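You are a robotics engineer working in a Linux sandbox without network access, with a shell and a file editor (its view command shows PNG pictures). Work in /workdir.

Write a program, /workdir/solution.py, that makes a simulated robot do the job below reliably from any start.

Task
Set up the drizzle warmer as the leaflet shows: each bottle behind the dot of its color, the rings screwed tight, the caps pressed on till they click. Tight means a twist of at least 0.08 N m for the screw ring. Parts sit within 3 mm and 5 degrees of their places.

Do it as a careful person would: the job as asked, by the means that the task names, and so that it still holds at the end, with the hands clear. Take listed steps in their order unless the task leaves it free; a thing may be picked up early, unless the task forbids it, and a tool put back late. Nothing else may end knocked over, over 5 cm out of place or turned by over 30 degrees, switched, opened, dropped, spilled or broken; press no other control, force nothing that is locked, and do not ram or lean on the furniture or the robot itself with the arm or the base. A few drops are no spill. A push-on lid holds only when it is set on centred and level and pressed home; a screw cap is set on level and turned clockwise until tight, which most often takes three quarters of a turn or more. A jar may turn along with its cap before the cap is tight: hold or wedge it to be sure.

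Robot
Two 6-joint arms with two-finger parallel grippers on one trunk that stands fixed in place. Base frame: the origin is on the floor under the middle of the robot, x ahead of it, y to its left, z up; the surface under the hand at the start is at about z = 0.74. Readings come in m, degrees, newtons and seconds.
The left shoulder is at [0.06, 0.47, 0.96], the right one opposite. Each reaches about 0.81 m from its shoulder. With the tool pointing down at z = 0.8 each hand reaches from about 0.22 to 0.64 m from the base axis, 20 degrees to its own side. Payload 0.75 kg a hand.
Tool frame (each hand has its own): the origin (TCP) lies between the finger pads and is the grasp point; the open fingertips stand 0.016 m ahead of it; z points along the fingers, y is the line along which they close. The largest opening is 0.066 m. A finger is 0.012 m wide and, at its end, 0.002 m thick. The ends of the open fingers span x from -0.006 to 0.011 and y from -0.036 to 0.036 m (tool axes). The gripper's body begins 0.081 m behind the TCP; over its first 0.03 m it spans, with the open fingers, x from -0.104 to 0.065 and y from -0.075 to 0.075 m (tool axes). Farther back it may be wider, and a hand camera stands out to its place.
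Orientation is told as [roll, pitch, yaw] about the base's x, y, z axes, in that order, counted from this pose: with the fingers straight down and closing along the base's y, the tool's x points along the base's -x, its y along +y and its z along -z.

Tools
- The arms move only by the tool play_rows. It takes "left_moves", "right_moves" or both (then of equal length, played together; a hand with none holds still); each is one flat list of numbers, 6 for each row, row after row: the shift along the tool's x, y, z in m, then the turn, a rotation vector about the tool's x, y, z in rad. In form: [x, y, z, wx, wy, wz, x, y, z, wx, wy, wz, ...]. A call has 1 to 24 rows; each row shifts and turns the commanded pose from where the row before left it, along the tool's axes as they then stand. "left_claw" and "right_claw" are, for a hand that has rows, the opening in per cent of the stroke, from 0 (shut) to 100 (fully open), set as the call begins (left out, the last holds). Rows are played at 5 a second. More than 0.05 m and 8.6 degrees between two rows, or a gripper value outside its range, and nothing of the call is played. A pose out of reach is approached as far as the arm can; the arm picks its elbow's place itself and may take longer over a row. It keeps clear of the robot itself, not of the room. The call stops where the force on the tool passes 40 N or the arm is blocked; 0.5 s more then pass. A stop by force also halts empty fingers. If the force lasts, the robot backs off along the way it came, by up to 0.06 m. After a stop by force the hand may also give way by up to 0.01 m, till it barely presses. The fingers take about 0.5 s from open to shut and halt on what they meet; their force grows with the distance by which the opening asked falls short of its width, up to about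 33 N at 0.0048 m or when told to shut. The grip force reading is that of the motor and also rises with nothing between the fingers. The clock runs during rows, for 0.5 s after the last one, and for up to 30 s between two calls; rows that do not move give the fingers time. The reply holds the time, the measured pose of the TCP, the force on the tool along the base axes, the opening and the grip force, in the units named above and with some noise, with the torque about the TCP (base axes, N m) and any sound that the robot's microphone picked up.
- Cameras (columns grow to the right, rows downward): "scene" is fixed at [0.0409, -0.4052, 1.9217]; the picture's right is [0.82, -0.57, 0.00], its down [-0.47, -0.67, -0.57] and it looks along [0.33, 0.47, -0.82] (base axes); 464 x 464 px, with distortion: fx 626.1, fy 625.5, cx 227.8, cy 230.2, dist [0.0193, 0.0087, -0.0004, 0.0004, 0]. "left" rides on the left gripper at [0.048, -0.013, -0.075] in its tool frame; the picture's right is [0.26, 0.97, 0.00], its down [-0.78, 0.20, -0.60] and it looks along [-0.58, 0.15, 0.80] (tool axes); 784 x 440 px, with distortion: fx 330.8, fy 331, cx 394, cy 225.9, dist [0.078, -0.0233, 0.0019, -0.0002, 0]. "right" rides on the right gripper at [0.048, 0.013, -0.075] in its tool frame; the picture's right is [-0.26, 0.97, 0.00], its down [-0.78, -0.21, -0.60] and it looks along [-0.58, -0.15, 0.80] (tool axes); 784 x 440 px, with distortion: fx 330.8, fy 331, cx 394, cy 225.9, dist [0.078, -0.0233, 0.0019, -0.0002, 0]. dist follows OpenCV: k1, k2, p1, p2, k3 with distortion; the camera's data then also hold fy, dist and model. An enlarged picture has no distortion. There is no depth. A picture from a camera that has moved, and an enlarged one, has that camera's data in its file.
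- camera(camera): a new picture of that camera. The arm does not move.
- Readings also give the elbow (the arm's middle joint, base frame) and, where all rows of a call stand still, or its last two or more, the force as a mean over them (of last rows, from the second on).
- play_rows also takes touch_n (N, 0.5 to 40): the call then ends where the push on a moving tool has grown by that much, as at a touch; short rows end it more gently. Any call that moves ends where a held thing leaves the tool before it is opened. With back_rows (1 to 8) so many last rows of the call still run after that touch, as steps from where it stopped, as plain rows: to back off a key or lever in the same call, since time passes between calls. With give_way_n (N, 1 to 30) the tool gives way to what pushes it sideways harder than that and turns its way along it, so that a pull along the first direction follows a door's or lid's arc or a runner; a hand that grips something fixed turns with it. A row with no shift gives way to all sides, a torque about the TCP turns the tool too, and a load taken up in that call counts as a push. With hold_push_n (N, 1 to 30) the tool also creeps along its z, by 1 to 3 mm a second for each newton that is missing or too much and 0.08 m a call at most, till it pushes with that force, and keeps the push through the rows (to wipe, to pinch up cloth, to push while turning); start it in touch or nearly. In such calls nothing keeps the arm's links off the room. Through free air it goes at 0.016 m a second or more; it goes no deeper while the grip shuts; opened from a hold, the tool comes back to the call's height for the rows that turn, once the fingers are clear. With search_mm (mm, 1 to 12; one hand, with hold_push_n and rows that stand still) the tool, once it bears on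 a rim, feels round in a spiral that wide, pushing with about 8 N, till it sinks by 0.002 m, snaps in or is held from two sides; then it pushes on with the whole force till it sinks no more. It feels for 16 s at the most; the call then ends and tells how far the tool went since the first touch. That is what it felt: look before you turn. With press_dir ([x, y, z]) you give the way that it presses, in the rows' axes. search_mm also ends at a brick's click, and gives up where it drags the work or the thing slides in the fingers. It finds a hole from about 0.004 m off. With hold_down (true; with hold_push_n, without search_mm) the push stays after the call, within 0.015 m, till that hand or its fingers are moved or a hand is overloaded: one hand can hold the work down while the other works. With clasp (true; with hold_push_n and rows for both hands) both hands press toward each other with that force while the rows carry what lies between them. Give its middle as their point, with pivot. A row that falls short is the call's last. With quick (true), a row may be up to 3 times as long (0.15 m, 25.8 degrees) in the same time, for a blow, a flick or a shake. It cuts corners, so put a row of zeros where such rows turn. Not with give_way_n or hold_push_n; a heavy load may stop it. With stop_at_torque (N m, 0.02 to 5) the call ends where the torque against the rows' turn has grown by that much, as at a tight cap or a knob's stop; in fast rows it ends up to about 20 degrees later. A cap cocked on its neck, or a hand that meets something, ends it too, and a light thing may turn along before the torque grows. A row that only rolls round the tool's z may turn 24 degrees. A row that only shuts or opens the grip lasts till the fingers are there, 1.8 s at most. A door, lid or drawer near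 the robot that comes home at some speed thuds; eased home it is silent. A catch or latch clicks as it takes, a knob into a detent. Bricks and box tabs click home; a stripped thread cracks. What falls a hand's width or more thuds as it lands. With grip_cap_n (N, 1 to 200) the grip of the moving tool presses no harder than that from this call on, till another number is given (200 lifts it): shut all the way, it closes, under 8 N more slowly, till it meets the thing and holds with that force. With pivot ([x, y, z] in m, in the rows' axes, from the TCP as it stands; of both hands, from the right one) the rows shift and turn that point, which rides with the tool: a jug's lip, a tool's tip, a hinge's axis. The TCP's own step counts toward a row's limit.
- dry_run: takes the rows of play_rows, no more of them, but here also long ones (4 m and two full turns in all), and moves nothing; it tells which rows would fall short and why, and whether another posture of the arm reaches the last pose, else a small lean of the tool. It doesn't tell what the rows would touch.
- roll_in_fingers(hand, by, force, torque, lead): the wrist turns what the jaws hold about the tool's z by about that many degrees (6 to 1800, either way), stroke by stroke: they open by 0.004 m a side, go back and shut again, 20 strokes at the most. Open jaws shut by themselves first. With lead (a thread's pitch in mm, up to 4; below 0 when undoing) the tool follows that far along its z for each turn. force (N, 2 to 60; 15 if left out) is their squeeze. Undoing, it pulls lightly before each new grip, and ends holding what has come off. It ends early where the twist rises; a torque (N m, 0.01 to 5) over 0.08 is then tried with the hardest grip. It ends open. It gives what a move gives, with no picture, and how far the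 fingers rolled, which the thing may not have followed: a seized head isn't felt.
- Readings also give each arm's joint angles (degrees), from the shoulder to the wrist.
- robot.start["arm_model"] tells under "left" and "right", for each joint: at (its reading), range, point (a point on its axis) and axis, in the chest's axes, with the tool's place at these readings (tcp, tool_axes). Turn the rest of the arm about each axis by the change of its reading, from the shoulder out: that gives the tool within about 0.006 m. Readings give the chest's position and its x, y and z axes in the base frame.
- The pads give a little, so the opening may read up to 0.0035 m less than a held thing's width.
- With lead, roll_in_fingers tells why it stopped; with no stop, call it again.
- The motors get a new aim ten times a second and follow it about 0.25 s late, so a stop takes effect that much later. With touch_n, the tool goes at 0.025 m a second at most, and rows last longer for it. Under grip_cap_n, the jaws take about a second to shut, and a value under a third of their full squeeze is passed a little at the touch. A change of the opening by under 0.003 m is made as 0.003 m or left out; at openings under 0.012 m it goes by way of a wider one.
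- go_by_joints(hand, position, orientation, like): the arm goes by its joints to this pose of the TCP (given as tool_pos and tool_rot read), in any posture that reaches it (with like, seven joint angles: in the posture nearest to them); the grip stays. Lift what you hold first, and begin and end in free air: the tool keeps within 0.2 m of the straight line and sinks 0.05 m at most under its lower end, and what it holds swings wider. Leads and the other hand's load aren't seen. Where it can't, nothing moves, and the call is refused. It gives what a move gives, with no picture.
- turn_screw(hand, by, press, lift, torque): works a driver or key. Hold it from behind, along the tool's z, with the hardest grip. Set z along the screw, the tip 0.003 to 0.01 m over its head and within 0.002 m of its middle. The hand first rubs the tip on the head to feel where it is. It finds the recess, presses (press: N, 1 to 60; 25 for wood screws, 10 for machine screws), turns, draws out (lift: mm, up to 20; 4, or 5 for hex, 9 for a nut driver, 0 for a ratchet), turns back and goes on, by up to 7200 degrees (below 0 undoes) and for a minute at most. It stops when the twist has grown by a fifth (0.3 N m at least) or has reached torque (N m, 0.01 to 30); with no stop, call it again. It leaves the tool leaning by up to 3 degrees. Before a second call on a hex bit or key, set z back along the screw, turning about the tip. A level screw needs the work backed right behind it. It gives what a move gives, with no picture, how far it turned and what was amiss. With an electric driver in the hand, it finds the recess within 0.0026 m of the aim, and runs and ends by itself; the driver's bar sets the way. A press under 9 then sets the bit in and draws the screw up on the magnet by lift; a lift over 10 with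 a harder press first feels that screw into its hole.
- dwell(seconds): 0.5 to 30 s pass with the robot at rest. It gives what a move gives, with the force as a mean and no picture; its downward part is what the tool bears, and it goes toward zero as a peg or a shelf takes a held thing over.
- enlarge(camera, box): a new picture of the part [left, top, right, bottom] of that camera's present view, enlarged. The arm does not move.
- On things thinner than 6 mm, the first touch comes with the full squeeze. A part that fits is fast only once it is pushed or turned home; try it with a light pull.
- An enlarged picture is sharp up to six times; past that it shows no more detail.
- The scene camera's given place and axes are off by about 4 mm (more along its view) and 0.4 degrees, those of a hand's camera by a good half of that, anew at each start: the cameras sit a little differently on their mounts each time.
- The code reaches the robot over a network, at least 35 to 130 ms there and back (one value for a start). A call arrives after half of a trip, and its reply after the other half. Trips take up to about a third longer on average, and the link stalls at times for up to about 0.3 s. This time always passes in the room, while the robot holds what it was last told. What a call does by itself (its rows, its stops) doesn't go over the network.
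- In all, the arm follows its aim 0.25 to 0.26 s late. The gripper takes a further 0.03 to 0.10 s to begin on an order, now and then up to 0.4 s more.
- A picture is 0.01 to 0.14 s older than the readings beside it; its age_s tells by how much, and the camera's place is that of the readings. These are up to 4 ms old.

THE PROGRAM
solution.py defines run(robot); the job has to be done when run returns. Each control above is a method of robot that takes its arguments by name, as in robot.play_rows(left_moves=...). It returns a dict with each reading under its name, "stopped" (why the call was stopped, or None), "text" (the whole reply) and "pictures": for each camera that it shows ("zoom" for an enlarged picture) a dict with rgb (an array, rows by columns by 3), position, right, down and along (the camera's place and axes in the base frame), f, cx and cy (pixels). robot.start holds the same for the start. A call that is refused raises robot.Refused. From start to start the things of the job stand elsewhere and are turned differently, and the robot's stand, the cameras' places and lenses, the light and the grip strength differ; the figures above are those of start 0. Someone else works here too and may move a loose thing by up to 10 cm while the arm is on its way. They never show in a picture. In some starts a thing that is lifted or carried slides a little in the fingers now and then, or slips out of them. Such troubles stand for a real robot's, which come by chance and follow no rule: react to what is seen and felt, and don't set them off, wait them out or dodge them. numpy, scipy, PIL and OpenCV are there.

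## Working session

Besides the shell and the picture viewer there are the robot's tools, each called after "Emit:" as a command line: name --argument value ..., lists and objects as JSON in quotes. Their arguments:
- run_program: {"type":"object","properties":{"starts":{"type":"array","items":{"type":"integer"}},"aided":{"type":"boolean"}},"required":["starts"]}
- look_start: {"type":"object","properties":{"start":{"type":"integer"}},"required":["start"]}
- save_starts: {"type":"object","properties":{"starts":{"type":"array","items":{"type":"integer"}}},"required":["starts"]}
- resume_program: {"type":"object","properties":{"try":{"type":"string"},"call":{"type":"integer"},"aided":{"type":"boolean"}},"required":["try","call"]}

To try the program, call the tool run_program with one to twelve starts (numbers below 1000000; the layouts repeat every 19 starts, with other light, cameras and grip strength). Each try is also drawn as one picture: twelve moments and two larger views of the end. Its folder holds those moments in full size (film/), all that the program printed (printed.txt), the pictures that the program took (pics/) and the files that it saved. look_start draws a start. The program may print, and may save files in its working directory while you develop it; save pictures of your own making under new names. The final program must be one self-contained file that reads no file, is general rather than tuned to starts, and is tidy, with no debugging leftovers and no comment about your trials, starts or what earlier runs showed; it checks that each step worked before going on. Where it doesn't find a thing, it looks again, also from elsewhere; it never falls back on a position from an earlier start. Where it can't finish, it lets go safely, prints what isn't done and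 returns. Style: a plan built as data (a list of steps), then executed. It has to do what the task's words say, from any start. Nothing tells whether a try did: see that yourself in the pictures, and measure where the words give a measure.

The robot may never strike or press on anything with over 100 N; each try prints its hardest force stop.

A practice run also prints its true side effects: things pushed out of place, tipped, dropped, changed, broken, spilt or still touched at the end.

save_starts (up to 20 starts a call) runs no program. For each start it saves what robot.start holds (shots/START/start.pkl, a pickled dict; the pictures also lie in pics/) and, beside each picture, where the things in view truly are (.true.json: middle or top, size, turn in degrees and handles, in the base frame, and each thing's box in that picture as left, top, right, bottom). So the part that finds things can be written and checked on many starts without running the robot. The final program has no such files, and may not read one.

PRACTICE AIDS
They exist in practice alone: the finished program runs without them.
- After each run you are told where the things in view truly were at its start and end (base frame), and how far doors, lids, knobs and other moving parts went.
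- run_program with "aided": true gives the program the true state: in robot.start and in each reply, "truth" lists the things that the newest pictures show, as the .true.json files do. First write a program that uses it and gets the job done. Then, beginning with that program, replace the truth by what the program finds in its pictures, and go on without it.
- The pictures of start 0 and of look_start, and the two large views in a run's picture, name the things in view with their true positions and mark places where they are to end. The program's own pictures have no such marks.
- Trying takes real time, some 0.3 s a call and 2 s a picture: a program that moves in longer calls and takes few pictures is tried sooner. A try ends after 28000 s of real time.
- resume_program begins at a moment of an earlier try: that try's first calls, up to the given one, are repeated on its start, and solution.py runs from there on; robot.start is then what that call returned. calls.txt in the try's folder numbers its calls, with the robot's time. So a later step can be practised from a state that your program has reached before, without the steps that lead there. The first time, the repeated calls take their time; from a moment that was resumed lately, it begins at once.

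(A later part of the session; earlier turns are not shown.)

```bash
cd /workdir && sed -n 330,600p src/70*.py; cat src/90*.py; cat src/55*.py
```

```text
                check_seat(self.finish(arm, seat, slot), self.look_over(slot)[0]["nozzle"])
                return
            arm.lift(0.02)
        raise Setback(f"no nozzle goes onto bottle {slot + 1}")

    def put_ring(self, slot):
        stack, back = self.stacks[slot], BOTTLE_PLAY
        if "ring" not in stack:
            self.lay_ring(slot)
        for _ in range(3):
            self.screw_ring(slot, back)
            fits, yaw = self.look_over(slot)
            if fits["ring"].pose[2, 3] > stack["ring"].pose[2, 3] + 2.2 * MM:
                raise Setback(f"the ring of bottle {slot + 1} has stuck on its way down")
            if abs(yaw) < 3.5 * DEG:
                return
            back = np.clip(back - 0.8 * yaw, 0.4 * BOTTLE_PLAY, 1.6 * BOTTLE_PLAY)
        print(f"Bottle {slot + 1} may not stand quite square in its hole.")

    def lay_ring(self, slot):
        arm = self.bring_to_bottle("ring", slot, RING_START)
        for aim in FEELING_ROUND:
            bottle = self.aim_at_top(arm, slot, NOZZLE_TOP)
            seat = raised(bottle, RING_START)
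            set_on(arm, raised(bottle, NOZZLE_TOP), 28 * MM, aim)
            arm.lower(arm.load.tool_for(raised(seat, -2 * MM)), arm.load.hold[:3, 3], 4 * MM, 3 * MM)
            if short_of(arm, seat) < 9 * MM:
                self.finish(arm, seat, slot)
                return
            arm.lift(0.045)
        raise Setback(f"no ring goes onto bottle {slot + 1}")

    def swing(self, slot):
        """Tool poses round a bottle's ring, in clockwise order, at the least pitch that leaves room to turn."""
        arm, stack = self.world.arms[0], self.stacks[slot]
        centre = apply(stack["bottle"].pose, Z * (RING_START + RING.height / 2))
        terrain = self.world.terrain(list(stack.values()))
        yaws = heading(centre - arm.shoulder) - np.arange(-30, 31) * SWING_STEP
        options = []
        for pitch in np.arange(0, 46, PITCH_STEP) * DEG:
            poses = np.array([hand_pose(centre, yaw, pitch) for yaw in yaws])
            poses = poses @ frame(-(FINGERTIP - 4 * MM * Z) if pitch else -(FINGERTIP - 5 * MM * Z) * Z)
            runs, _ = ndimage.label(pose_costs(arm, poses, opening_for(2 * RING.radius), terrain, Z * 0.02) < 6 + 3 * pitch)
            if runs.any():
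                longest = poses[runs == np.bincount(runs[runs > 0]).argmax()]
                options.append((min(len(longest), 24) - pitch / DEG / 3, longest))
        if not options:
            raise Setback(f"the hand cannot turn round bottle {slot + 1}")
        return max(options, key=lambda option: option[0])[1]

    def reach_ring(self, slot):
        """Brings the open fingers down round a ring; returns the swing that begins there."""
        arm, stack = self.world.arms[0], self.stacks[slot]
        arm.grip(opening_for(2 * RING.radius))
        self.one("warmer")
        poses = self.swing(slot)
        self.world.travel(arm, shifted(poses[0], Z * 0.07))
        before = stack["bottle"].pose
        step = (self.sight_top(slot, arm.look(stack["nozzle"].points, 14 * MM)) - before)[:3, 3]
        first = shifted(poses[0], step - Z * sunk(self.turned[slot]))
        arm.settle(first, shifted(first, Z * 0.02), FINGERTIP, 0.8 * MM)
        arm.rest()
        return [shifted(pose, step) for pose in poses]

    def turn_through(self, poses, step=ROW_SPIN, **options):
        """Turns the hand round a ring; returns False if the turn was cut short."""
        arm = self.world.arms[0]
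        if poses[0][2, 2] < -0.999:
            arm.spin(sum(wrap(yaw_of(a) - yaw_of(b)) for a, b in zip([arm.here, *poses], poses)), step, **options)
        else:
            arm.follow([arm.readings_for(pose) for pose in poses], **options)
        return not arm.reply["stopped"]

    def turn_by(self, slot, angle, **options):
        """Turns the hand slowly about a bottle's axis."""
        arm, axis = self.world.arms[0], self.stacks[slot]["bottle"].middle
        shares = np.linspace(0, 1, int(abs(angle) / SLOW_STEP) + 2)[1:]
        return self.turn_through([swung(arm.here, axis, Z * angle * share) for share in shares], SLOW_STEP, **options)

    def hold_ring(self, slot):
        arm = self.world.arms[0]
        arm.grip(0, RING_GRIP * np.clip(1 + (self.turned[slot] - FULL_TURNING) / (2 * np.pi), 1, 2), rows=6)
        if abs(arm.opening - 2 * RING.radius) > 4 * MM:
            raise Setback(f"the fingers did not close on the ring of bottle {slot + 1}")

    def release_ring(self):
        self.world.arms[0].grip(opening_for(2 * RING.radius), rows=2)

    def stroke(self, slot, poses, idle, proving):
        """Turns the held ring through some poses; returns False as soon as it resists."""
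        arm = self.world.arms[0]
        for first in range(0, len(poses), 14):
            late = self.turned[slot] + first * SWING_STEP > LOOSE_TURNING
            free = self.turn_through(poses[first:first + 14], SLOW_STEP if late or proving else 15 * DEG,
                                     stop_at_torque=SNUG if late and not proving else TIGHT)
            if not free or arm.twist > idle + TIGHT:
                arm.rest()
                return False
        return True

    def screw_ring(self, slot, back):
        """Turns a ring until it resists two strokes running; the bottle, dragged along, is then turned back."""
        arm, stack = self.world.arms[0], self.stacks[slot]
        poses = self.reach_ring(slot)
        self.turn_by(slot, -SWING_STEP)
        idle, resisted, most = arm.twist, False, self.turned[slot] + MOST_TURNING
        while self.turned[slot] < most:
            depths = sunk(self.turned[slot] + np.arange(len(poses)) * SWING_STEP)
            path = [shifted(pose, -Z * depth) for pose, depth in zip(poses, depths)]
            for tolerance in (0.8 * MM, 1.5 * MM):
                if norm(arm.miss(path[1], FINGERTIP)) > tolerance:
                    arm.slide(0.7 * arm.miss(path[1], FINGERTIP))
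            self.hold_ring(slot)
            if not resisted:
                arm.slide(-Z * (depths[-1] - depths[0]), [1])
            free = self.stroke(slot, path[2:10] if resisted else path[2:], idle, resisted)
            reached = int(np.argmin([abs(wrap(yaw_of(pose) - yaw_of(arm.here))) for pose in poses]))
            self.release_ring()
            if resisted and not free:
                self.hold_ring(slot)
                self.turn_by(slot, back)
                self.release_ring()
                arm.lift(0.065)
                stack["ring"].pose = raised(stack["bottle"].pose, RING_SEAT)
                return
            self.turn_through([shifted(pose, -Z * depths[reached]) for pose in poses[max(reached, 2):0:-1]])
            self.turned[slot] += max((reached - 1) * SWING_STEP, 20 * DEG)
            resisted = not free
        raise Setback(f"the ring of bottle {slot + 1} does not come tight")

    def put_cap(self, slot):
        """Only the click tells that a cap is on; without one it is pushed from above, from one side after another."""
        stack, before = self.stacks[slot], self.clicks
        if "cap" not in stack:
            self.lay_cap(slot)
        for _ in range(3):
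            if self.clicks > before:
                break
            fit = self.look_over(slot)[0]["cap"]
            if fit.support < SEEN * stack["cap"].kind.sure:
                check_seat(stack.pop("cap"), fit)
            self.push_cap(slot, fit.pose)
        if self.clicks == before:
            raise Setback(f"the cap of bottle {slot + 1} does not click")

    def lay_cap(self, slot):
        """Sets a cap on a nozzle and presses it down."""
        arm = self.bring_to_bottle("cap", slot, CAP_SEAT)
        for aim in FEELING_ROUND:
            bottle = self.aim_at_top(arm, slot, NOZZLE_TOP)
            seat = raised(bottle, CAP_SEAT)
            set_on(arm, raised(bottle, NOZZLE_TOP), 5 * MM, aim)
            if short_of(arm, raised(bottle, NOZZLE_TOP)) < -2 * MM:
                press_home(arm, arm.load.tool_for(seat))
                self.finish(arm, seat, slot)
                return
            arm.lift(0.02)
        raise Setback(f"no cap goes onto bottle {slot + 1}")

    def push_cap(self, slot, pose):
        """Pushes on a cap with the lower corner of the shut fingers, provided that it comes down on its middle."""
        world, arm = self.world, self.world.arms[0]
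        crown, corner = apply(pose, Z * CAP.height), FINGERTIP + X * 4.5 * MM
        poses = np.array([hand_pose(crown, heading(crown - arm.shoulder) + yaw * DEG, pitch * DEG) @ frame(-corner)
                          for yaw in range(-60, 61, 15) for pitch in np.arange(1, 7) * PITCH_STEP])
        costs = pose_costs(arm, poses, 0, world.terrain(list(self.stacks[slot].values())), Z * 0.035)
        if not np.isfinite(costs.min()):
            raise Setback(f"the fingers cannot reach the cap of bottle {slot + 1}")
        goal = poses[costs.argmin()]
        top = shifted(goal, Z * 15 * MM)
        arm.shunned.append(goal)
        arm.grip(0, rows=3)
        world.travel(arm, shifted(goal, Z * 30 * MM))
        arm.settle(shifted(goal, Z * 5 * MM), top, corner, MM)
        arm.drop(goal, top)
        if norm(arm.miss(goal, corner)[:2]) < 2.5 * MM:
            press_home(arm, goal)
        arm.rest()
        arm.lift(30 * MM)

    # -- thermometer

    def aim_at_hole(self, arm):
        """Looks at the held thermometer and at its hole; returns the pose of the hole's mouth."""
        warmer = self.sight_from_beside(arm, "warmer", self.one("warmer").pose @ PROBE_MOUTH, Z * 0.02)
        view = arm.look((warmer @ PROBE_MOUTH)[:3, 3], 20 * MM)
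        fit = Fit(MOUTH, warmer, [view], freedoms((1, 1, 0.2)), self.solids())
        mouth = (fit.pose if fit.support > 0.6 else warmer) @ PROBE_MOUTH
        self.world.travel(arm, arm.load.tool_for(raised(mouth, 0.02)))
        return mouth

    def put_thermometer(self):
        """Where the hand has no room to take it all the way down, the stem slides the last bit by itself."""
        world, depth, probes = self.world, WARMER_TOP - PROBE_SEAT, self.world.all("thermometer")
        if self.in_place(probes[0], raised(PROBE_MOUTH, -depth)):
            return
        for early in np.array([0, 8, 16]) * MM:
            goal = raised(self.one("warmer").pose @ PROBE_MOUTH, early - depth)
            if Choices(world.arms, probes[0].kind, goal, world.terrain(probes), 0.045 - early).cost.min() < 8:
                break
        arm = bring(world, probes, goal, 0.045 - early)
        for aims in PECKS:
            mouth = self.aim_at_hole(arm)
            seat = raised(mouth, -depth)
            for aim in aims:
                set_on(arm, mouth, 6 * MM, aim)
                if short_of(arm, mouth) < -2.2 * MM:
                    arm.lower(arm.load.tool_for(raised(seat, early or -3 * MM)), arm.load.hold[:3, 3], 6 * MM, 6 * MM)
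                    break
                arm.lift(0.012)
                check_hold(arm)
            if seated(arm, seat, early + 2.5 * MM):
                probe = self.finish(arm, seat)
                views = world.examine(probe.middle + Z * 0.02, 0.04)
                check_seat(probe, Fit(PROBE, seat, views, freedoms((1, 1, 3), (2, 2, 0)), self.solids([probe])))
                return
            arm.lift(0.02 - short_of(arm, mouth))
        raise Setback("the thermometer does not go into its hole")

    # -- the finished row

    def sight_bottle(self, slot, views):
        """The pose of a bottle with all that is on it; it may lean in its hole."""
        parts, bottle = self.stacks[slot].values(), self.stacks[slot]["bottle"]
        whole = Shape(*[loft.raised((part.pose - bottle.pose)[2, 3])
                        for part in parts for loft in part.kind.shape.lofts if not loft.hollow])
        freedom = freedoms((1.5, 1.5, 1), (4, 4, 1), lever=-Z * HOLE_LEVEL)
        fit = Fit(whole, bottle.pose, views, freedom, self.solids(parts) + [self.one("warmer").solid])
        if fit.support < bottle.kind.sure:
            self.one("warmer").lost = True
            raise Setback(f"bottle {slot + 1} is not where it was")
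        return fit.pose

    def draw_ring(self, slot, pose, step):
        """Takes the ring of a bottle that has this pose, and draws it aside by a step."""
        world, arm = self.world, self.world.arms[0]
        centre, opening = apply(pose, Z * (RING_SEAT + RING.height / 2)), opening_for(2 * RING.radius)
        poses = np.array([hand_pose(centre, yaw * DEG, pitch * DEG) @ frame(4 * MM * Z - FINGERTIP)
                          for yaw in ALL_ROUND for pitch in np.arange(7) * PITCH_STEP])
        costs = pose_costs(arm, poses, opening, world.terrain(list(self.stacks[slot].values())), Z * 0.03)
        if not np.isfinite(costs.min()):
            raise Setback(f"the fingers cannot reach the ring of bottle {slot + 1}")
        grasp = poses[costs.argmin()]
        arm.grip(opening)
        world.travel(arm, shifted(grasp, Z * 0.07))
        arm.settle(grasp, shifted(grasp, Z * 0.02), FINGERTIP, 0.8 * MM)
        arm.rest()
        self.hold_ring(slot)
        goal = shifted(grasp, step)
        for _ in range(6):
            if norm(arm.miss(goal, FINGERTIP)[:2]) > 0.6 * MM:
                arm.slide(0.7 * arm.miss(goal, FINGERTIP))
        arm.rest()
        self.release_ring()
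        arm.lift(0.065)

    def right_bottles(self):
        """Looks over the row, and sets right any bottle that has come to lean."""
        world = self.world
        for _ in range(3):
            views = world.examine(apply(self.one("warmer").pose, Z * (BOTTLE_SEAT + RING_SEAT)), 0.1, 3, world.arms[:1])
            poses = [self.sight_bottle(slot, views) for slot in SLOTS]
            leaning = [slot for slot in SLOTS if lean_of(poses[slot]) > MOST_LEAN]
            if not leaning:
                return
            for slot in leaning:
                self.draw_ring(slot, poses[slot], poses[slot][:3, 2] * [-1, -1, 0] * (RING_SEAT + RING.height - HOLE_LEVEL))
        raise Setback("a bottle may still lean in its hole")


# ---------------------------------------------------------------------------------------------
# The plan, in the leaflet's order
# ---------------------------------------------------------------------------------------------

Step = collections.namedtuple("Step", "title action arguments", defaults=[()])
PLAN = [
    Step("look over the table", Job.survey),
    Step("parts behind the warmer to the front", Job.clear_parts, ("cover",)),
    Step("liner into the well", Job.put_liner),
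    Step("cover onto the liner", Job.put_cover),
    Step("parts behind the bottles to the front", Job.clear_parts, ("bottle", "ring", "cap")),
    *[Step(f"bottle behind dot {slot + 1}", Job.put_bottle, (slot,)) for slot in SLOTS],
    *[Step(f"nozzle onto bottle {slot + 1}", Job.put_nozzle, (slot,)) for slot in SLOTS],
    *[Step(f"ring screwed tight on bottle {slot + 1}", Job.put_ring, (slot,)) for slot in SLOTS],
    *[Step(f"cap pressed onto bottle {slot + 1}", Job.put_cap, (slot,)) for slot in SLOTS],
    Step("thermometer into its hole", Job.put_thermometer),
    Step("see that all bottles stand upright", Job.right_bottles),
]
ATTEMPTS = 6


def attempt(job, step):
    """Tries a step once; after any mishap the hands are freed for whatever comes next."""
    try:
        step.action(job, *step.arguments)
        return True
    except Exception as mishap:
        print(f"{step.title}: {mishap}")
    for anywhere in (False, False, True, True):
        try:
            free_hands(job.world, anywhere)
            break
        except Exception as mishap:
            print(f"freeing the hands: {mishap}")
    return False


def work_off(job, plan):
    """Like steps may wait for each other, but the next sort waits for them all. Returns what is undone."""
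    undone = list(plan)
    for _, steps in itertools.groupby(plan, key=lambda step: step.action):
        steps = list(steps)
        for step in steps * ATTEMPTS:
            if step in undone and attempt(job, step):
                undone.remove(step)
        if any(step in undone for step in steps):
            break
    return undone


def run(robot):
    job = Job(robot)
    undone = work_off(job, PLAN)
    for arm in job.world.arms:
        job.world.park(arm)
    print("Not done: " + "; ".join(step.title for step in undone) if undone else "The warmer is set up.")
# ---------------------------------------------------------------------------------------------
# Choosing grasps, and where to set a part down in between when no single grasp will do
# ---------------------------------------------------------------------------------------------

STEEPEST = 53 * DEG
HOP_COST = 4.0


def way_out(kind, pose):
    """The direction in which the open fingers slide off a part."""
    return pose[:3, 2] if kind.shape.long else Z


def strain(arm, poses):
    """How awkward every tool pose is for the arm; infinite if it is out of reach."""
    q = arm.joints(poses) - arm.errors[:6]
    margins = np.minimum(q - JOINT_LOW, JOINT_HIGH - q)
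    cost = (np.maximum(1 - margins / (25 * DEG), 0) ** 2).sum(1) * 2 + 0.15 * (q[:, [3, 5]] ** 2).sum(1)
    return np.where(margins.min(1) > 0, cost, np.inf)


def pose_costs(arm, poses, opening, terrain, rise):
    """What it costs to come from the offset `rise` onto every tool pose; near a failed one, more."""
    tilt = np.arccos(np.clip(-poses[:, 2, 2], -1, 1))
    before = poses + frame(rise) - np.eye(4)
    cost = np.maximum(strain(arm, poses), strain(arm, before)) + (tilt / (35 * DEG)) ** 2
    for failed in arm.shunned:
        cost += 8 * np.exp(-((poses - failed) ** 2 * [3, 3, 3, 1000]).sum((1, 2)))
    fine = np.isfinite(cost)
    if fine.any():
        room = np.min([terrain.room(arm, some[fine], opening) for some in [poses] + [before] * (norm(rise[:2]) > 5 * MM)], 0)
        cost[fine] += np.where(room > 0, (np.maximum(9 * MM - room, 0) / (3.5 * MM)) ** 2, np.inf)
    return cost


class Choices:
    """For a part at one pose: the best hold of every family for every arm, and what it costs.

    The line along which the fingers close on a short part may slope by up to `slope`.
    """

    def __init__(self, arms, kind, pose, terrain, rise, slope=5 * DEG):
        self.pose = pose
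        tools = pose @ kind.tools
        slopes = abs(tools[:, 2, 1]) * (not kind.shape.long)
        level = (-tools[:, 2, 2] > np.cos(STEEPEST)) & (slopes < np.sin(slope))
        costs = np.full((len(arms), len(tools)), np.inf)
        for cost, arm in zip(costs, arms):
            for opening in set(kind.openings[level]):
                some = level & (kind.openings == opening)
                cost[some] = pose_costs(arm, tools[some], opening, terrain, way_out(kind, pose) * rise)
        by_family = (costs + np.where(slopes > np.sin(5 * DEG), 3 + 15 * slopes, 0))[:, kind.families]
        self.cost = by_family.min(2)
        self.hold = kind.families[np.arange(len(kind.families)), by_family.argmin(2)]


class Move:
    """One pick and put: `hold` takes the part; held as `final` is, it is to come to `target`.

    `station` is the pose in which it then comes to rest, or None if the target is its seat.
    """

    def __init__(self, thing, arm, hold, final, target, cost, station=None):
        self.thing, self.arm, self.hold, self.final = thing, arm, hold, final
        self.target, self.cost, self.station = target, cost, station


def route(arms, thing, start, finish, stations=(), may_arrive=True):
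    """The first move on the cheapest way from `start` to `finish` (Choices), by way of any stations.

    At a station a part may be let go leaning by one pitch step; it then rocks onto its foot.
    A part that does not lie flat on the table is always set down there first.
    """
    kind = thing.kind
    holding, makeshift, pitch = np.array([(hold.cost, hold.grip.makeshift, hold.pitch - kind.pitch)
                                          for hold in (kind.holds[k] for k in kind.families[:, 0])]).T
    arrive = finish.cost + np.where(makeshift, np.inf, (pitch / (22 * DEG)) ** 2 + (np.minimum(abs(pitch), 53 * DEG) / (38 * DEG)) ** 6)
    ways = np.full((*arrive.shape, 1), np.inf)
    if stations:
        picks = np.array([station.cost for station in stations])
        puts = picks[..., kind.neighbours[kind.shut]] + [0, 1.5, 1.5]
        for _ in range(3):
            ahead = (picks + holding + np.minimum(arrive, ways.min(2))).min((1, 2))
            ways = (puts + ahead[:, None, None, None] + HOP_COST).transpose(1, 2, 0, 3).reshape(*arrive.shape, -1)
    totals = start.cost + holding + np.array([arrive + (0 if may_arrive and thing.at_rest else np.inf), ways.min(2)])
    stops, a, family = np.unravel_index(totals.argmin(), totals.shape)
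    hold = kind.holds[start.hold[a, family]]
    if not stops:
        return Move(thing, arms[a], hold, kind.holds[finish.hold[a, family]], finish.pose, totals.min())
    index, step = divmod(ways[a, family].argmin(), 3)
    station, family = stations[index], kind.shut[family]
    put = kind.holds[station.hold[a, kind.neighbours[family, step]]]
    final = next(h for h in (kind.holds[k] for k in kind.families[family]) if h.facing == put.facing)
    return Move(thing, arms[a], hold, final, station.pose @ put.tool @ inverse(final.tool), totals.min(), station.pose)
```

View /workdir/runs/084_start405/probe.png

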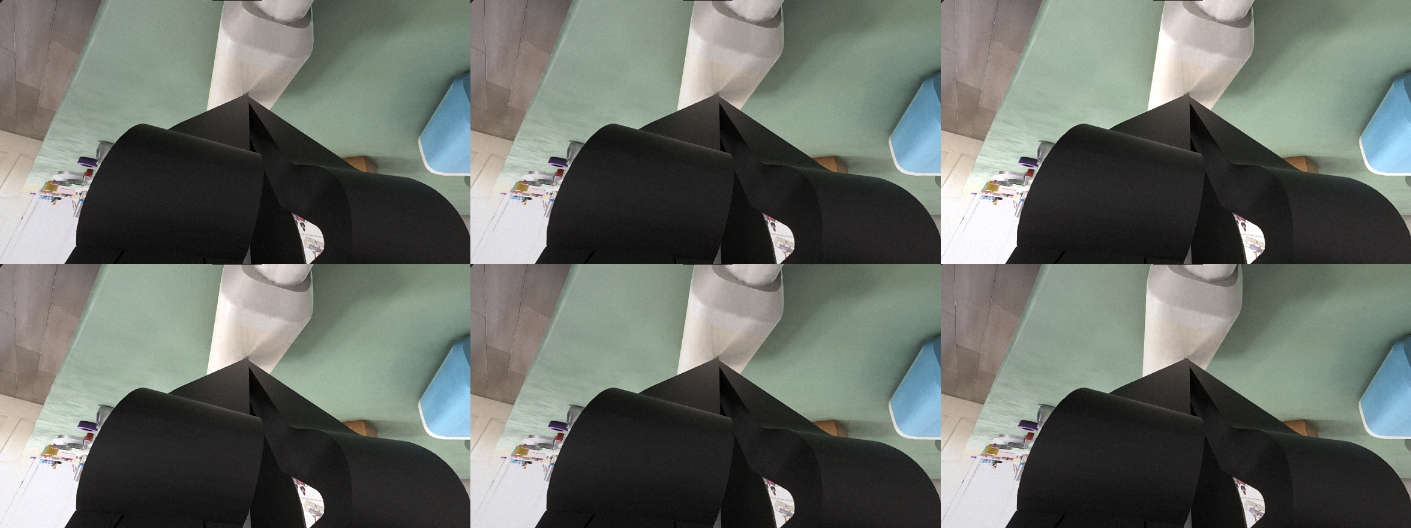

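```bash
cd /workdir && grep -n "^ *4[45][0-9]\b" runs/083_start405/calls.txt | cut -c1-260 | tail -22; grep -n "c4[45][0-9]" runs/083_start405/log.txt | cut -c1-220 | tail -20
```

```text
440:440 558.5 s go_by_joints
441:441 559.6 s dwell
442:442 559.7 s enlarge
443:443 566.3 s play_rows
444:444 568.3 s go_by_joints
445:445 569.7 s play_rows
446:446 570.8 s dwell
447:447 570.9 s camera
448:448 571.8 s go_by_joints
449:449 572.6 s go_by_joints
450:450 573.5 s go_by_joints
451:451 574.3 s go_by_joints
452:452 575.1 s go_by_joints
453:453 576.1 s go_by_joints
454:454 577.6 s play_rows
455:455 579.5 s play_rows
456:456 580.2 s go_by_joints
457:457 581.4 s play_rows
458:458 582.8 s play_rows
459:459 585.1 s play_rows
```

```bash
cd /workdir && cat exp/x_dbg.py | head -200; cat exp/x_r.py
```

```text
# ======== development diagnostics (not part of the final program) ========
import pickle, time, traceback
np.set_printoptions(precision=1,suppress=True,linewidth=220,floatmode='fixed',sign=' ')
import builtins
_log=open('log.txt','a',buffering=1)
def print(*a,**k): builtins.print(*a,**k,file=_log)
traceback.print_exc=lambda: print(traceback.format_exc())
class D: n=0;calls=0;truth={};job=None;pics=0;step='';heard=[];robot=None;clock=0
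def _draw(fit,label):
    for o in fit.outlines[:2]:
        im=o.view.rgb.copy();gap,clear=o.nearest_edges(3);near=np.hypot(.7,.1*MM*o.view.scale(fit.pose[:3,3]))
        for s,g,c in zip(o.spots,gap,clear): cv2.circle(im,tuple((s*8).round().astype(int).tolist()),10,(0,255,0) if abs(g)<1.5*near and c>.4 else (255,0,0),-1,cv2.LINE_AA,3)
        cv2.putText(im,'%d %s %.2f'%(D.n,label,fit.support),(4,20),0,.7,(255,255,0),2)
        cv2.imwrite('f%03d_%s%s.jpg'%(D.n,label,'' if o is fit.outlines[0] else '_b'),im[...,::-1],[1,85])
_Fit=Fit
class Fit(_Fit):
    def __init__(self,shape,pose,views,freedom,others=(),coarse=True):
        import sys;who=sys._getframe(1).f_code.co_name;who=sys._getframe(1).f_code.co_qualname.split('.')[0] if who[0]=='<' and 'check_hold' in sys._getframe(1).f_code.co_qualname else who;_Fit.__init__(self,shape,pose,views,freedom,others,coarse)
        if who in('find','fitted','landmark_tracks','take_stock','sight_fingers'): return
        D.n+=1;name=([k for k,v in globals().items() if v is shape]+['whole'])[0].lower();d=difference(self.pose,pose)
        print('    f%d %s %s sup %.2f sh %.2f d'%(D.n,who,name,self.support,self.share),d[:3]/MM,d[3:]/DEG);_draw(self,who+'_'+name)
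        if self.support<.5 or D.keep: pickle.dump(dict(name=name,pose=pose,freedom=freedom,views=[{k:x for k,x in v.__dict__.items() if k not in('arm','cache')} for v in views],others=[([k for k,v in globals().items() if v is s][0],p) for s,p in others]),open('f%03d.pkl'%D.n,'wb'))
D.keep=False;D.limit=4000;D.more=900
def truths(p,r=.02):
    for t in D.truth or []:
        m=t.get('centre')
        if m is not None and norm(np.array(m[:2])-p[:2])<r: print('      TRUE',t['name'],t['centre'],t['yaw'],t['tilt'])
def _wrap(owner,name,after):
    f=owner[name] if isinstance(owner,dict) else getattr(owner,name)
    def g(*a,**k):
        r=f(*a,**k);after(r,*a,**k);return r
    owner.__setitem__(name,g) if isinstance(owner,dict) else setattr(owner,name,g)
def _note(a): return [l[:200] for l in a.reply['text'].split('\n') if not l.strip().startswith(('left_','right_','chest','clock'))]
def _force(a): return np.array(a.reply[a.side+'_wrist_force'])
def _read(r,a,reply):
    if reply is a.robot.start: return
    D.calls+=1;D.clock=reply['clock'];extra=[l for l in reply['text'].split('\n') if 'heard' in l]
    if (reply['stopped'] and 'torque' not in reply['stopped']) or extra: print('    !',D.robot.n,a.side,(reply['stopped'] or '')[:90],*extra)
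_wrap(Arm,'read',_read)
_wrap(Arm,'settle',lambda r,a,pose,top,point=np.zeros(3),tolerance=.6*MM,afresh=True:norm(a.miss(pose,point))>tolerance and print('    settle left',a.miss(pose,point)/MM))
_wrap(Arm,'drop',lambda r,a,pose,top:norm(a.miss(pose,FINGERTIP))>4*MM and print('    drop miss',a.miss(pose,FINGERTIP)/MM))
_wrap(Arm,'lower',lambda r,a,pose,point=np.zeros(3),*x,**k:print('    lower miss',a.miss(pose,point)/MM,'F',_force(a)))
_take=take
def take(w,m):
    print('  take',m.thing.kind.name,m.arm.side,m.thing.middle/MM,'lean %.0f pitch %.0f'%(lean_of(m.thing.pose)/DEG,m.hold.pitch/DEG),'*'*(m.hold.grip.cost>0),'cost %.1f'%m.cost,'->',m.station[:3,3]/MM if m.station is not None else 'seat','call',D.robot.n)
    try: _take(w,m)
    except Setback: print('    opening %.1f'%(m.arm.opening/MM));raise
    print('    took %.1f'%(m.arm.opening/MM),'off',(m.arm.load.hold-inverse(m.final.tool))[:3,3]/MM)
_wrap(globals(),'set_on',lambda r,a,pose,deep,att:print('    set_on',(a.load.thing.pose-pose)[:3,3]/MM,'F',_force(a)))
_wrap(globals(),'tip_in',lambda r,a,rim,*x:print('    tip_in',difference(a.load.thing.pose,rim)[:3]/MM,difference(a.load.thing.pose,rim)[3:]/DEG,'F',_force(a)))
def _turned(r,j,poses,*s,**k):
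    a=j.world.arms[0];e=a.miss(poses[-1],Z*.011)/MM
    print(' %d%s:%.2f'%(len(poses),'s'*len(k),a.twist),e if norm(e)>2 else '',end='' if r else 'STOP')
_wrap(Job,'turn_through',_turned)
_wrap(Job,'screw_ring',lambda r,j,s,b:print(' turned %.0f'%(j.turned[s]/DEG)))
_ph=press_home
def press_home(a,goal):
    b=a.clicks;pl=a.play
    def play(*x,**k):
        r=pl(*x,**k)
        if D.keep: print('      step',a.miss(goal,FINGERTIP)/MM,difference(goal,a.here)[3:]/DEG,'over',(a.here-a.aim)[:3,3]/MM,_force(a))
        return r
    a.play=play
    try: _ph(a,goal)
    finally: del a.play
    return a.clicks>b
_wrap(globals(),'press_home',lambda r,a,goal:print('    pressed',r,a.miss(goal,FINGERTIP)/MM,'over',(a.here-a.aim)[:3,3]/MM,_force(a)))
_wrap(Job,'look_over',lambda r,j,slot:(print('    yaw %.1f of %.1f'%(r[1]/DEG,yaw_of(j.one('cover').pose)/DEG)),truths(j.stacks[slot]['bottle'].middle)))
def _keep(views,name): pickle.dump(dict(views=[dict({k:x for k,x in v.__dict__.items() if k not in('arm','cache')},tint=v.arm.table_tint) for v in views],truth=D.truth),open(name,'wb'))
_wrap(World,'examine',lambda r,*a,**k:setattr(D,'views',r))
_wrap(World,'inspect',lambda r,w,t,p:r or _keep(D.views,'inspect_%d.pkl'%D.robot.n))
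_wrap(World,'inspect',lambda r,w,t,p:print('  inspect',t.kind.name,p/MM,r,t.middle/MM,'lean %.0f'%(lean_of(t.pose)/DEG)))
_wrap(World,'take_stock',lambda r,w,v:print('  stock',' '.join('%s%d'%(t.kind.name[:3],t.support*100) for t in w.things),'wall %.3f'%w.wall))
_wrap(Search,'find',lambda r,s,k,*a:s.grid is not AREA and print('    find',k.name,[(round(t.support,2),round(lean_of(t.pose)/DEG)) for t in r]))
import fcntl,ctypes,gc,resource
def _locked(owner,name):
    f=getattr(owner,name)
    def g(*a,**k):
        if D.lock: return f(*a,**k)
        D.lock=open('/workdir/tmp/heavy.lock');fcntl.flock(D.lock,fcntl.LOCK_EX)
        try: return f(*a,**k)
        finally:
            for v in a[1]: v.cache.clear()
            edge_directions.cache_clear();gc.collect();ctypes.CDLL('libc.so.6').malloc_trim(0);D.lock.close();D.lock=None
    setattr(owner,name,g)
D.lock=None;_locked(World,'take_stock');cv2.setNumThreads(1)
_attempt=attempt
def _save(job,name):
    names={id(t):i for i,t in enumerate(job.world.things)}
    pickle.dump(dict(arms=[dict({k:v for k,v in a.__dict__.items() if k not in('robot','lens','reply','load','lag','drop_lag')},lags=[{k:v for k,v in l.__dict__.items() if k!='linkage'} for l in(a.lag,a.drop_lag)],lens_data=dict(f=a.lens.focal[0],fy=a.lens.focal[1],cx=a.lens.centre[0],cy=a.lens.centre[1],dist=a.lens.bend)) for a in job.world.arms],things=[dict(t.__dict__,kind=t.kind.name) for t in job.world.things],
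        world={k:getattr(job.world,k) for k in('wall','clutter','table')},stacks=[{k:names[id(t)] for k,t in s.items()} for s in job.stacks],job=dict(turned=job.turned),n=D.n),open(name,'wb'))
def attempt(job,step):
    def action(*a):
        try: step.action(*a)
        except Setback: raise
        except Exception: traceback.print_exc();raise
    return _attempt(job,step._replace(action=action))
class Limit(BaseException): pass
class Counter:
    def __init__(s,r): s.r=r;s.n=0;s.start=r.start;s.Refused=r.Refused
    def __getattr__(s,k):
        f=getattr(s.r,k)
        def g(**a):
            s.n+=1
            try: r=f(**a)
            except s.Refused as e: print('    REFUSED',k,str(e)[:200]);raise
            if r.get('truth'): D.truth=r['truth']
            if s.n>D.limit: raise Limit('call limit')
            return r
        return g
_run=run
def run(robot):
    D.robot=Counter(robot);t=time.time()
    try: _run(D.robot)
    except BaseException: traceback.print_exc()
    print('calls',D.robot.n,'clock',D.clock,'real %.0f'%(time.time()-t));builtins.print(open('log.txt').read().split('\n')[-3][:150])
def restore(robot,name,start):
    """Job from a saved state (for resume_program)."""
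    S=pickle.load(open(name,'rb'));S0=pickle.load(open('/workdir/shots/%d/start.pkl'%(start%19),'rb'))
    job=Job.__new__(Job);w=job.world=World.__new__(World);w.__dict__.update(S['world']);w.arms=[];D.n=S['n']
    for d in S['arms']:
        a=Arm.__new__(Arm);a.__dict__.update(d);a.robot=robot;a.load=None;a.mirror=1 if a.side=='left' else -1;a.shunned=d.get('shunned',[]);a.clicks=0;a.reply=robot.start
        pic=dict(rgb=np.zeros((*a.picture_size[::-1],3),np.uint8),**d['lens_data']) if 'lens_data' in d else S0['pictures'][a.side]
        a.lag,a.drop_lag=Lag(a),Lag(a,DROP_BIAS)
        for l,s in zip((a.lag,a.drop_lag),d.get('lags',[])): l.__dict__.update(s)
        a.lens=View(pic,a);w.arms.append(a)
    w.things=[]
    for d in S['things']:
        t=Thing(KINDS[d['kind']],d['pose']);t.__dict__.update(dict(d,kind=KINDS[d['kind']]));w.things.append(t)
    job.stacks=[{k:w.things[i] for k,i in s.items()} for s in S['stacks']]
    job.turned=[0.]*4;job.drawn=False
    for k,v in S.get('job',{}).items(): setattr(job,k,v)
    return job
def resumed(folder,call,first,last=99):
    """Makes run() carry on with PLAN[first:last] from a saved state."""
    global run
    def run(robot):
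        global Job
        D.robot=Counter(robot);D.robot.n=call;D.limit=call+D.more;t=time.time()
        job=restore(D.robot,'/workdir/runs/%s/state_%d.pkl'%(folder,call),int(folder.split('start')[1]))
        try:
            if callable(first): first(job)
            else: work_off(job,PLAN[first:last])
        except BaseException: traceback.print_exc()
        print('calls',D.robot.n,'clock',D.clock,'real %.0f'%(time.time()-t))
def resumed_any(*cases):
    """cases: (clock, folder, call, first, last); the one nearest in clock is taken."""
    global run
    def pick(robot):
        case=min(cases,key=lambda c:abs(c[0]-robot.start['clock']));resumed(*case[1:]);run(robot)
    run=pick
D.limit=1700
_wo=work_off
_lift=Arm.lift;_done=set();RNG=[]
def lift(a,h):
    rng=RNG[0]
    if a.load and a.load.thing.kind.name=='bottle' and a.load.thing.slot in RNG[1] and a.load.thing.slot not in _done:
        t=a.load.thing;_done.add(t.slot);_lift(a,12*MM);w=D.job.world
        for _ in range(200):
            ang=rng.uniform(0,2*np.pi);d=np.array([np.cos(ang),np.sin(ang),0]);end=t.middle+d*.125
            goal=swung(a.here,t.pose[:3,3],np.cross(Z,d)*31*DEG)
            if end[0]>.23 and end[1]<w.wall-.02 and np.isfinite(strain(a,goal[None])[0]) and w.terrain().room(a,goal[None],.06)[0]>8*MM: break
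        a.move(goal);a.load=None;a.grip(.06,rows=5);t.lost=True;print('    TOPPLED toward %.0f'%(ang/DEG))
        raise Setback('the bottle was let fall')
    _lift(a,h)
Arm.lift=lift
def tilts(): print('    TILTS',[(t['name'][:5],t['tilt'],t['yaw']) for t in D.truth if 'bottle' in t['name']])
_wrap(Job,'sight_bottle',lambda r,j,s,v:(print('    bottle',s,'lean %.1f'%(lean_of(r)/DEG),r[:2,2]/DEG),s==3 and tilts()))
def askew(job,slot,d):
    job.draw_ring(slot,job.stacks[slot]['bottle'].pose,job.one('warmer').pose[:3,:3]@np.r_[d,0]*MM);print('    ASKEW',d)
def work_off(job,plan):
    D.job=job;rng=np.random.default_rng(int(D.robot.start['pictures']['scene']['rgb'].sum()));RNG[:]=[rng,set(rng.permutation(4)[:2])]
    slot=int(rng.integers(4))
    u=_wo(job,plan[:9]+[plan[9+slot],plan[13+slot],plan[17+slot]])
    if u: return u
    for d in [(9*rng.choice([-1,1]),0),(rng.uniform(-5,5),6*rng.choice([-1,1]))]:
        askew(job,slot,d);u+=_wo(job,plan[-1:])
    return u
```

```bash
cd /workdir && grep -n -A14 "call 44[0-9]" runs/083_start405/log.txt | cut -c1-220 | head -70; cat runs/084_start405/log.txt | head -30; cat exp/x_p*.py 2>/dev/null | tail -30; ls -t exp | head
```

```text
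83:  take bottle left [ 306.5  507.9  758.0] lean 90 pitch -60  cost 10.4 -> [ 320.0  258.8  740.0] call 442
84-    f30 take bottle sup 0.65 sh 0.51 d [-0.2  0.5 -0.5] [ 0.0 -0.0  1.2]
85-    ! 455 left stopped in row 3 (left hand): the held thing left the tool; the commanded pose is now the 
86-    opening 0.0
87-bottle behind dot 2: the bottle slipped out of the fingers
88-== 8 bottle behind dot 4 call 458 t 583 cpu 122 mem 274
89-    find bottle [(0.47, 90)]
90-  inspect bottle [ 306.2  508.1  781.0] True [ 305.9  507.6  757.9] lean 90
91-  take bottle left [ 450.3  575.7  758.2] lean 90 pitch -52  cost 9.6 -> [ 320.0  258.8  740.0] call 479
92-    f31 take bottle sup 0.77 sh 0.47 d [-1.0 -1.9 -0.5] [-0.0 -0.0  1.3]
93-    took 34.1 off [-0.7  0.0 -0.1]
94-    f32 check_hold bottle sup 0.68 sh 0.84 d [ 0.7  0.6 -0.6] [ 0.1 -0.1  0.8]
95-  take bottle left [ 320.0  258.8  795.0] lean 0 pitch 7  cost 0.3 -> seat call 514
96-    f33 take bottle sup 0.70 sh 0.94 d [-0.6 -0.9 -0.1] [ 0.0  0.0  0.8]
97-    took 22.4 off [ 0.1  0.0  0.0]
x_r.py
t_row.py
x_dbg.py
t_lying.py
t_572c.py
t_572b.py
probe.py
t_572.py
t_width.py
t_stray.pycat: runs/084_start405/log.txt: No such file or directory
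```

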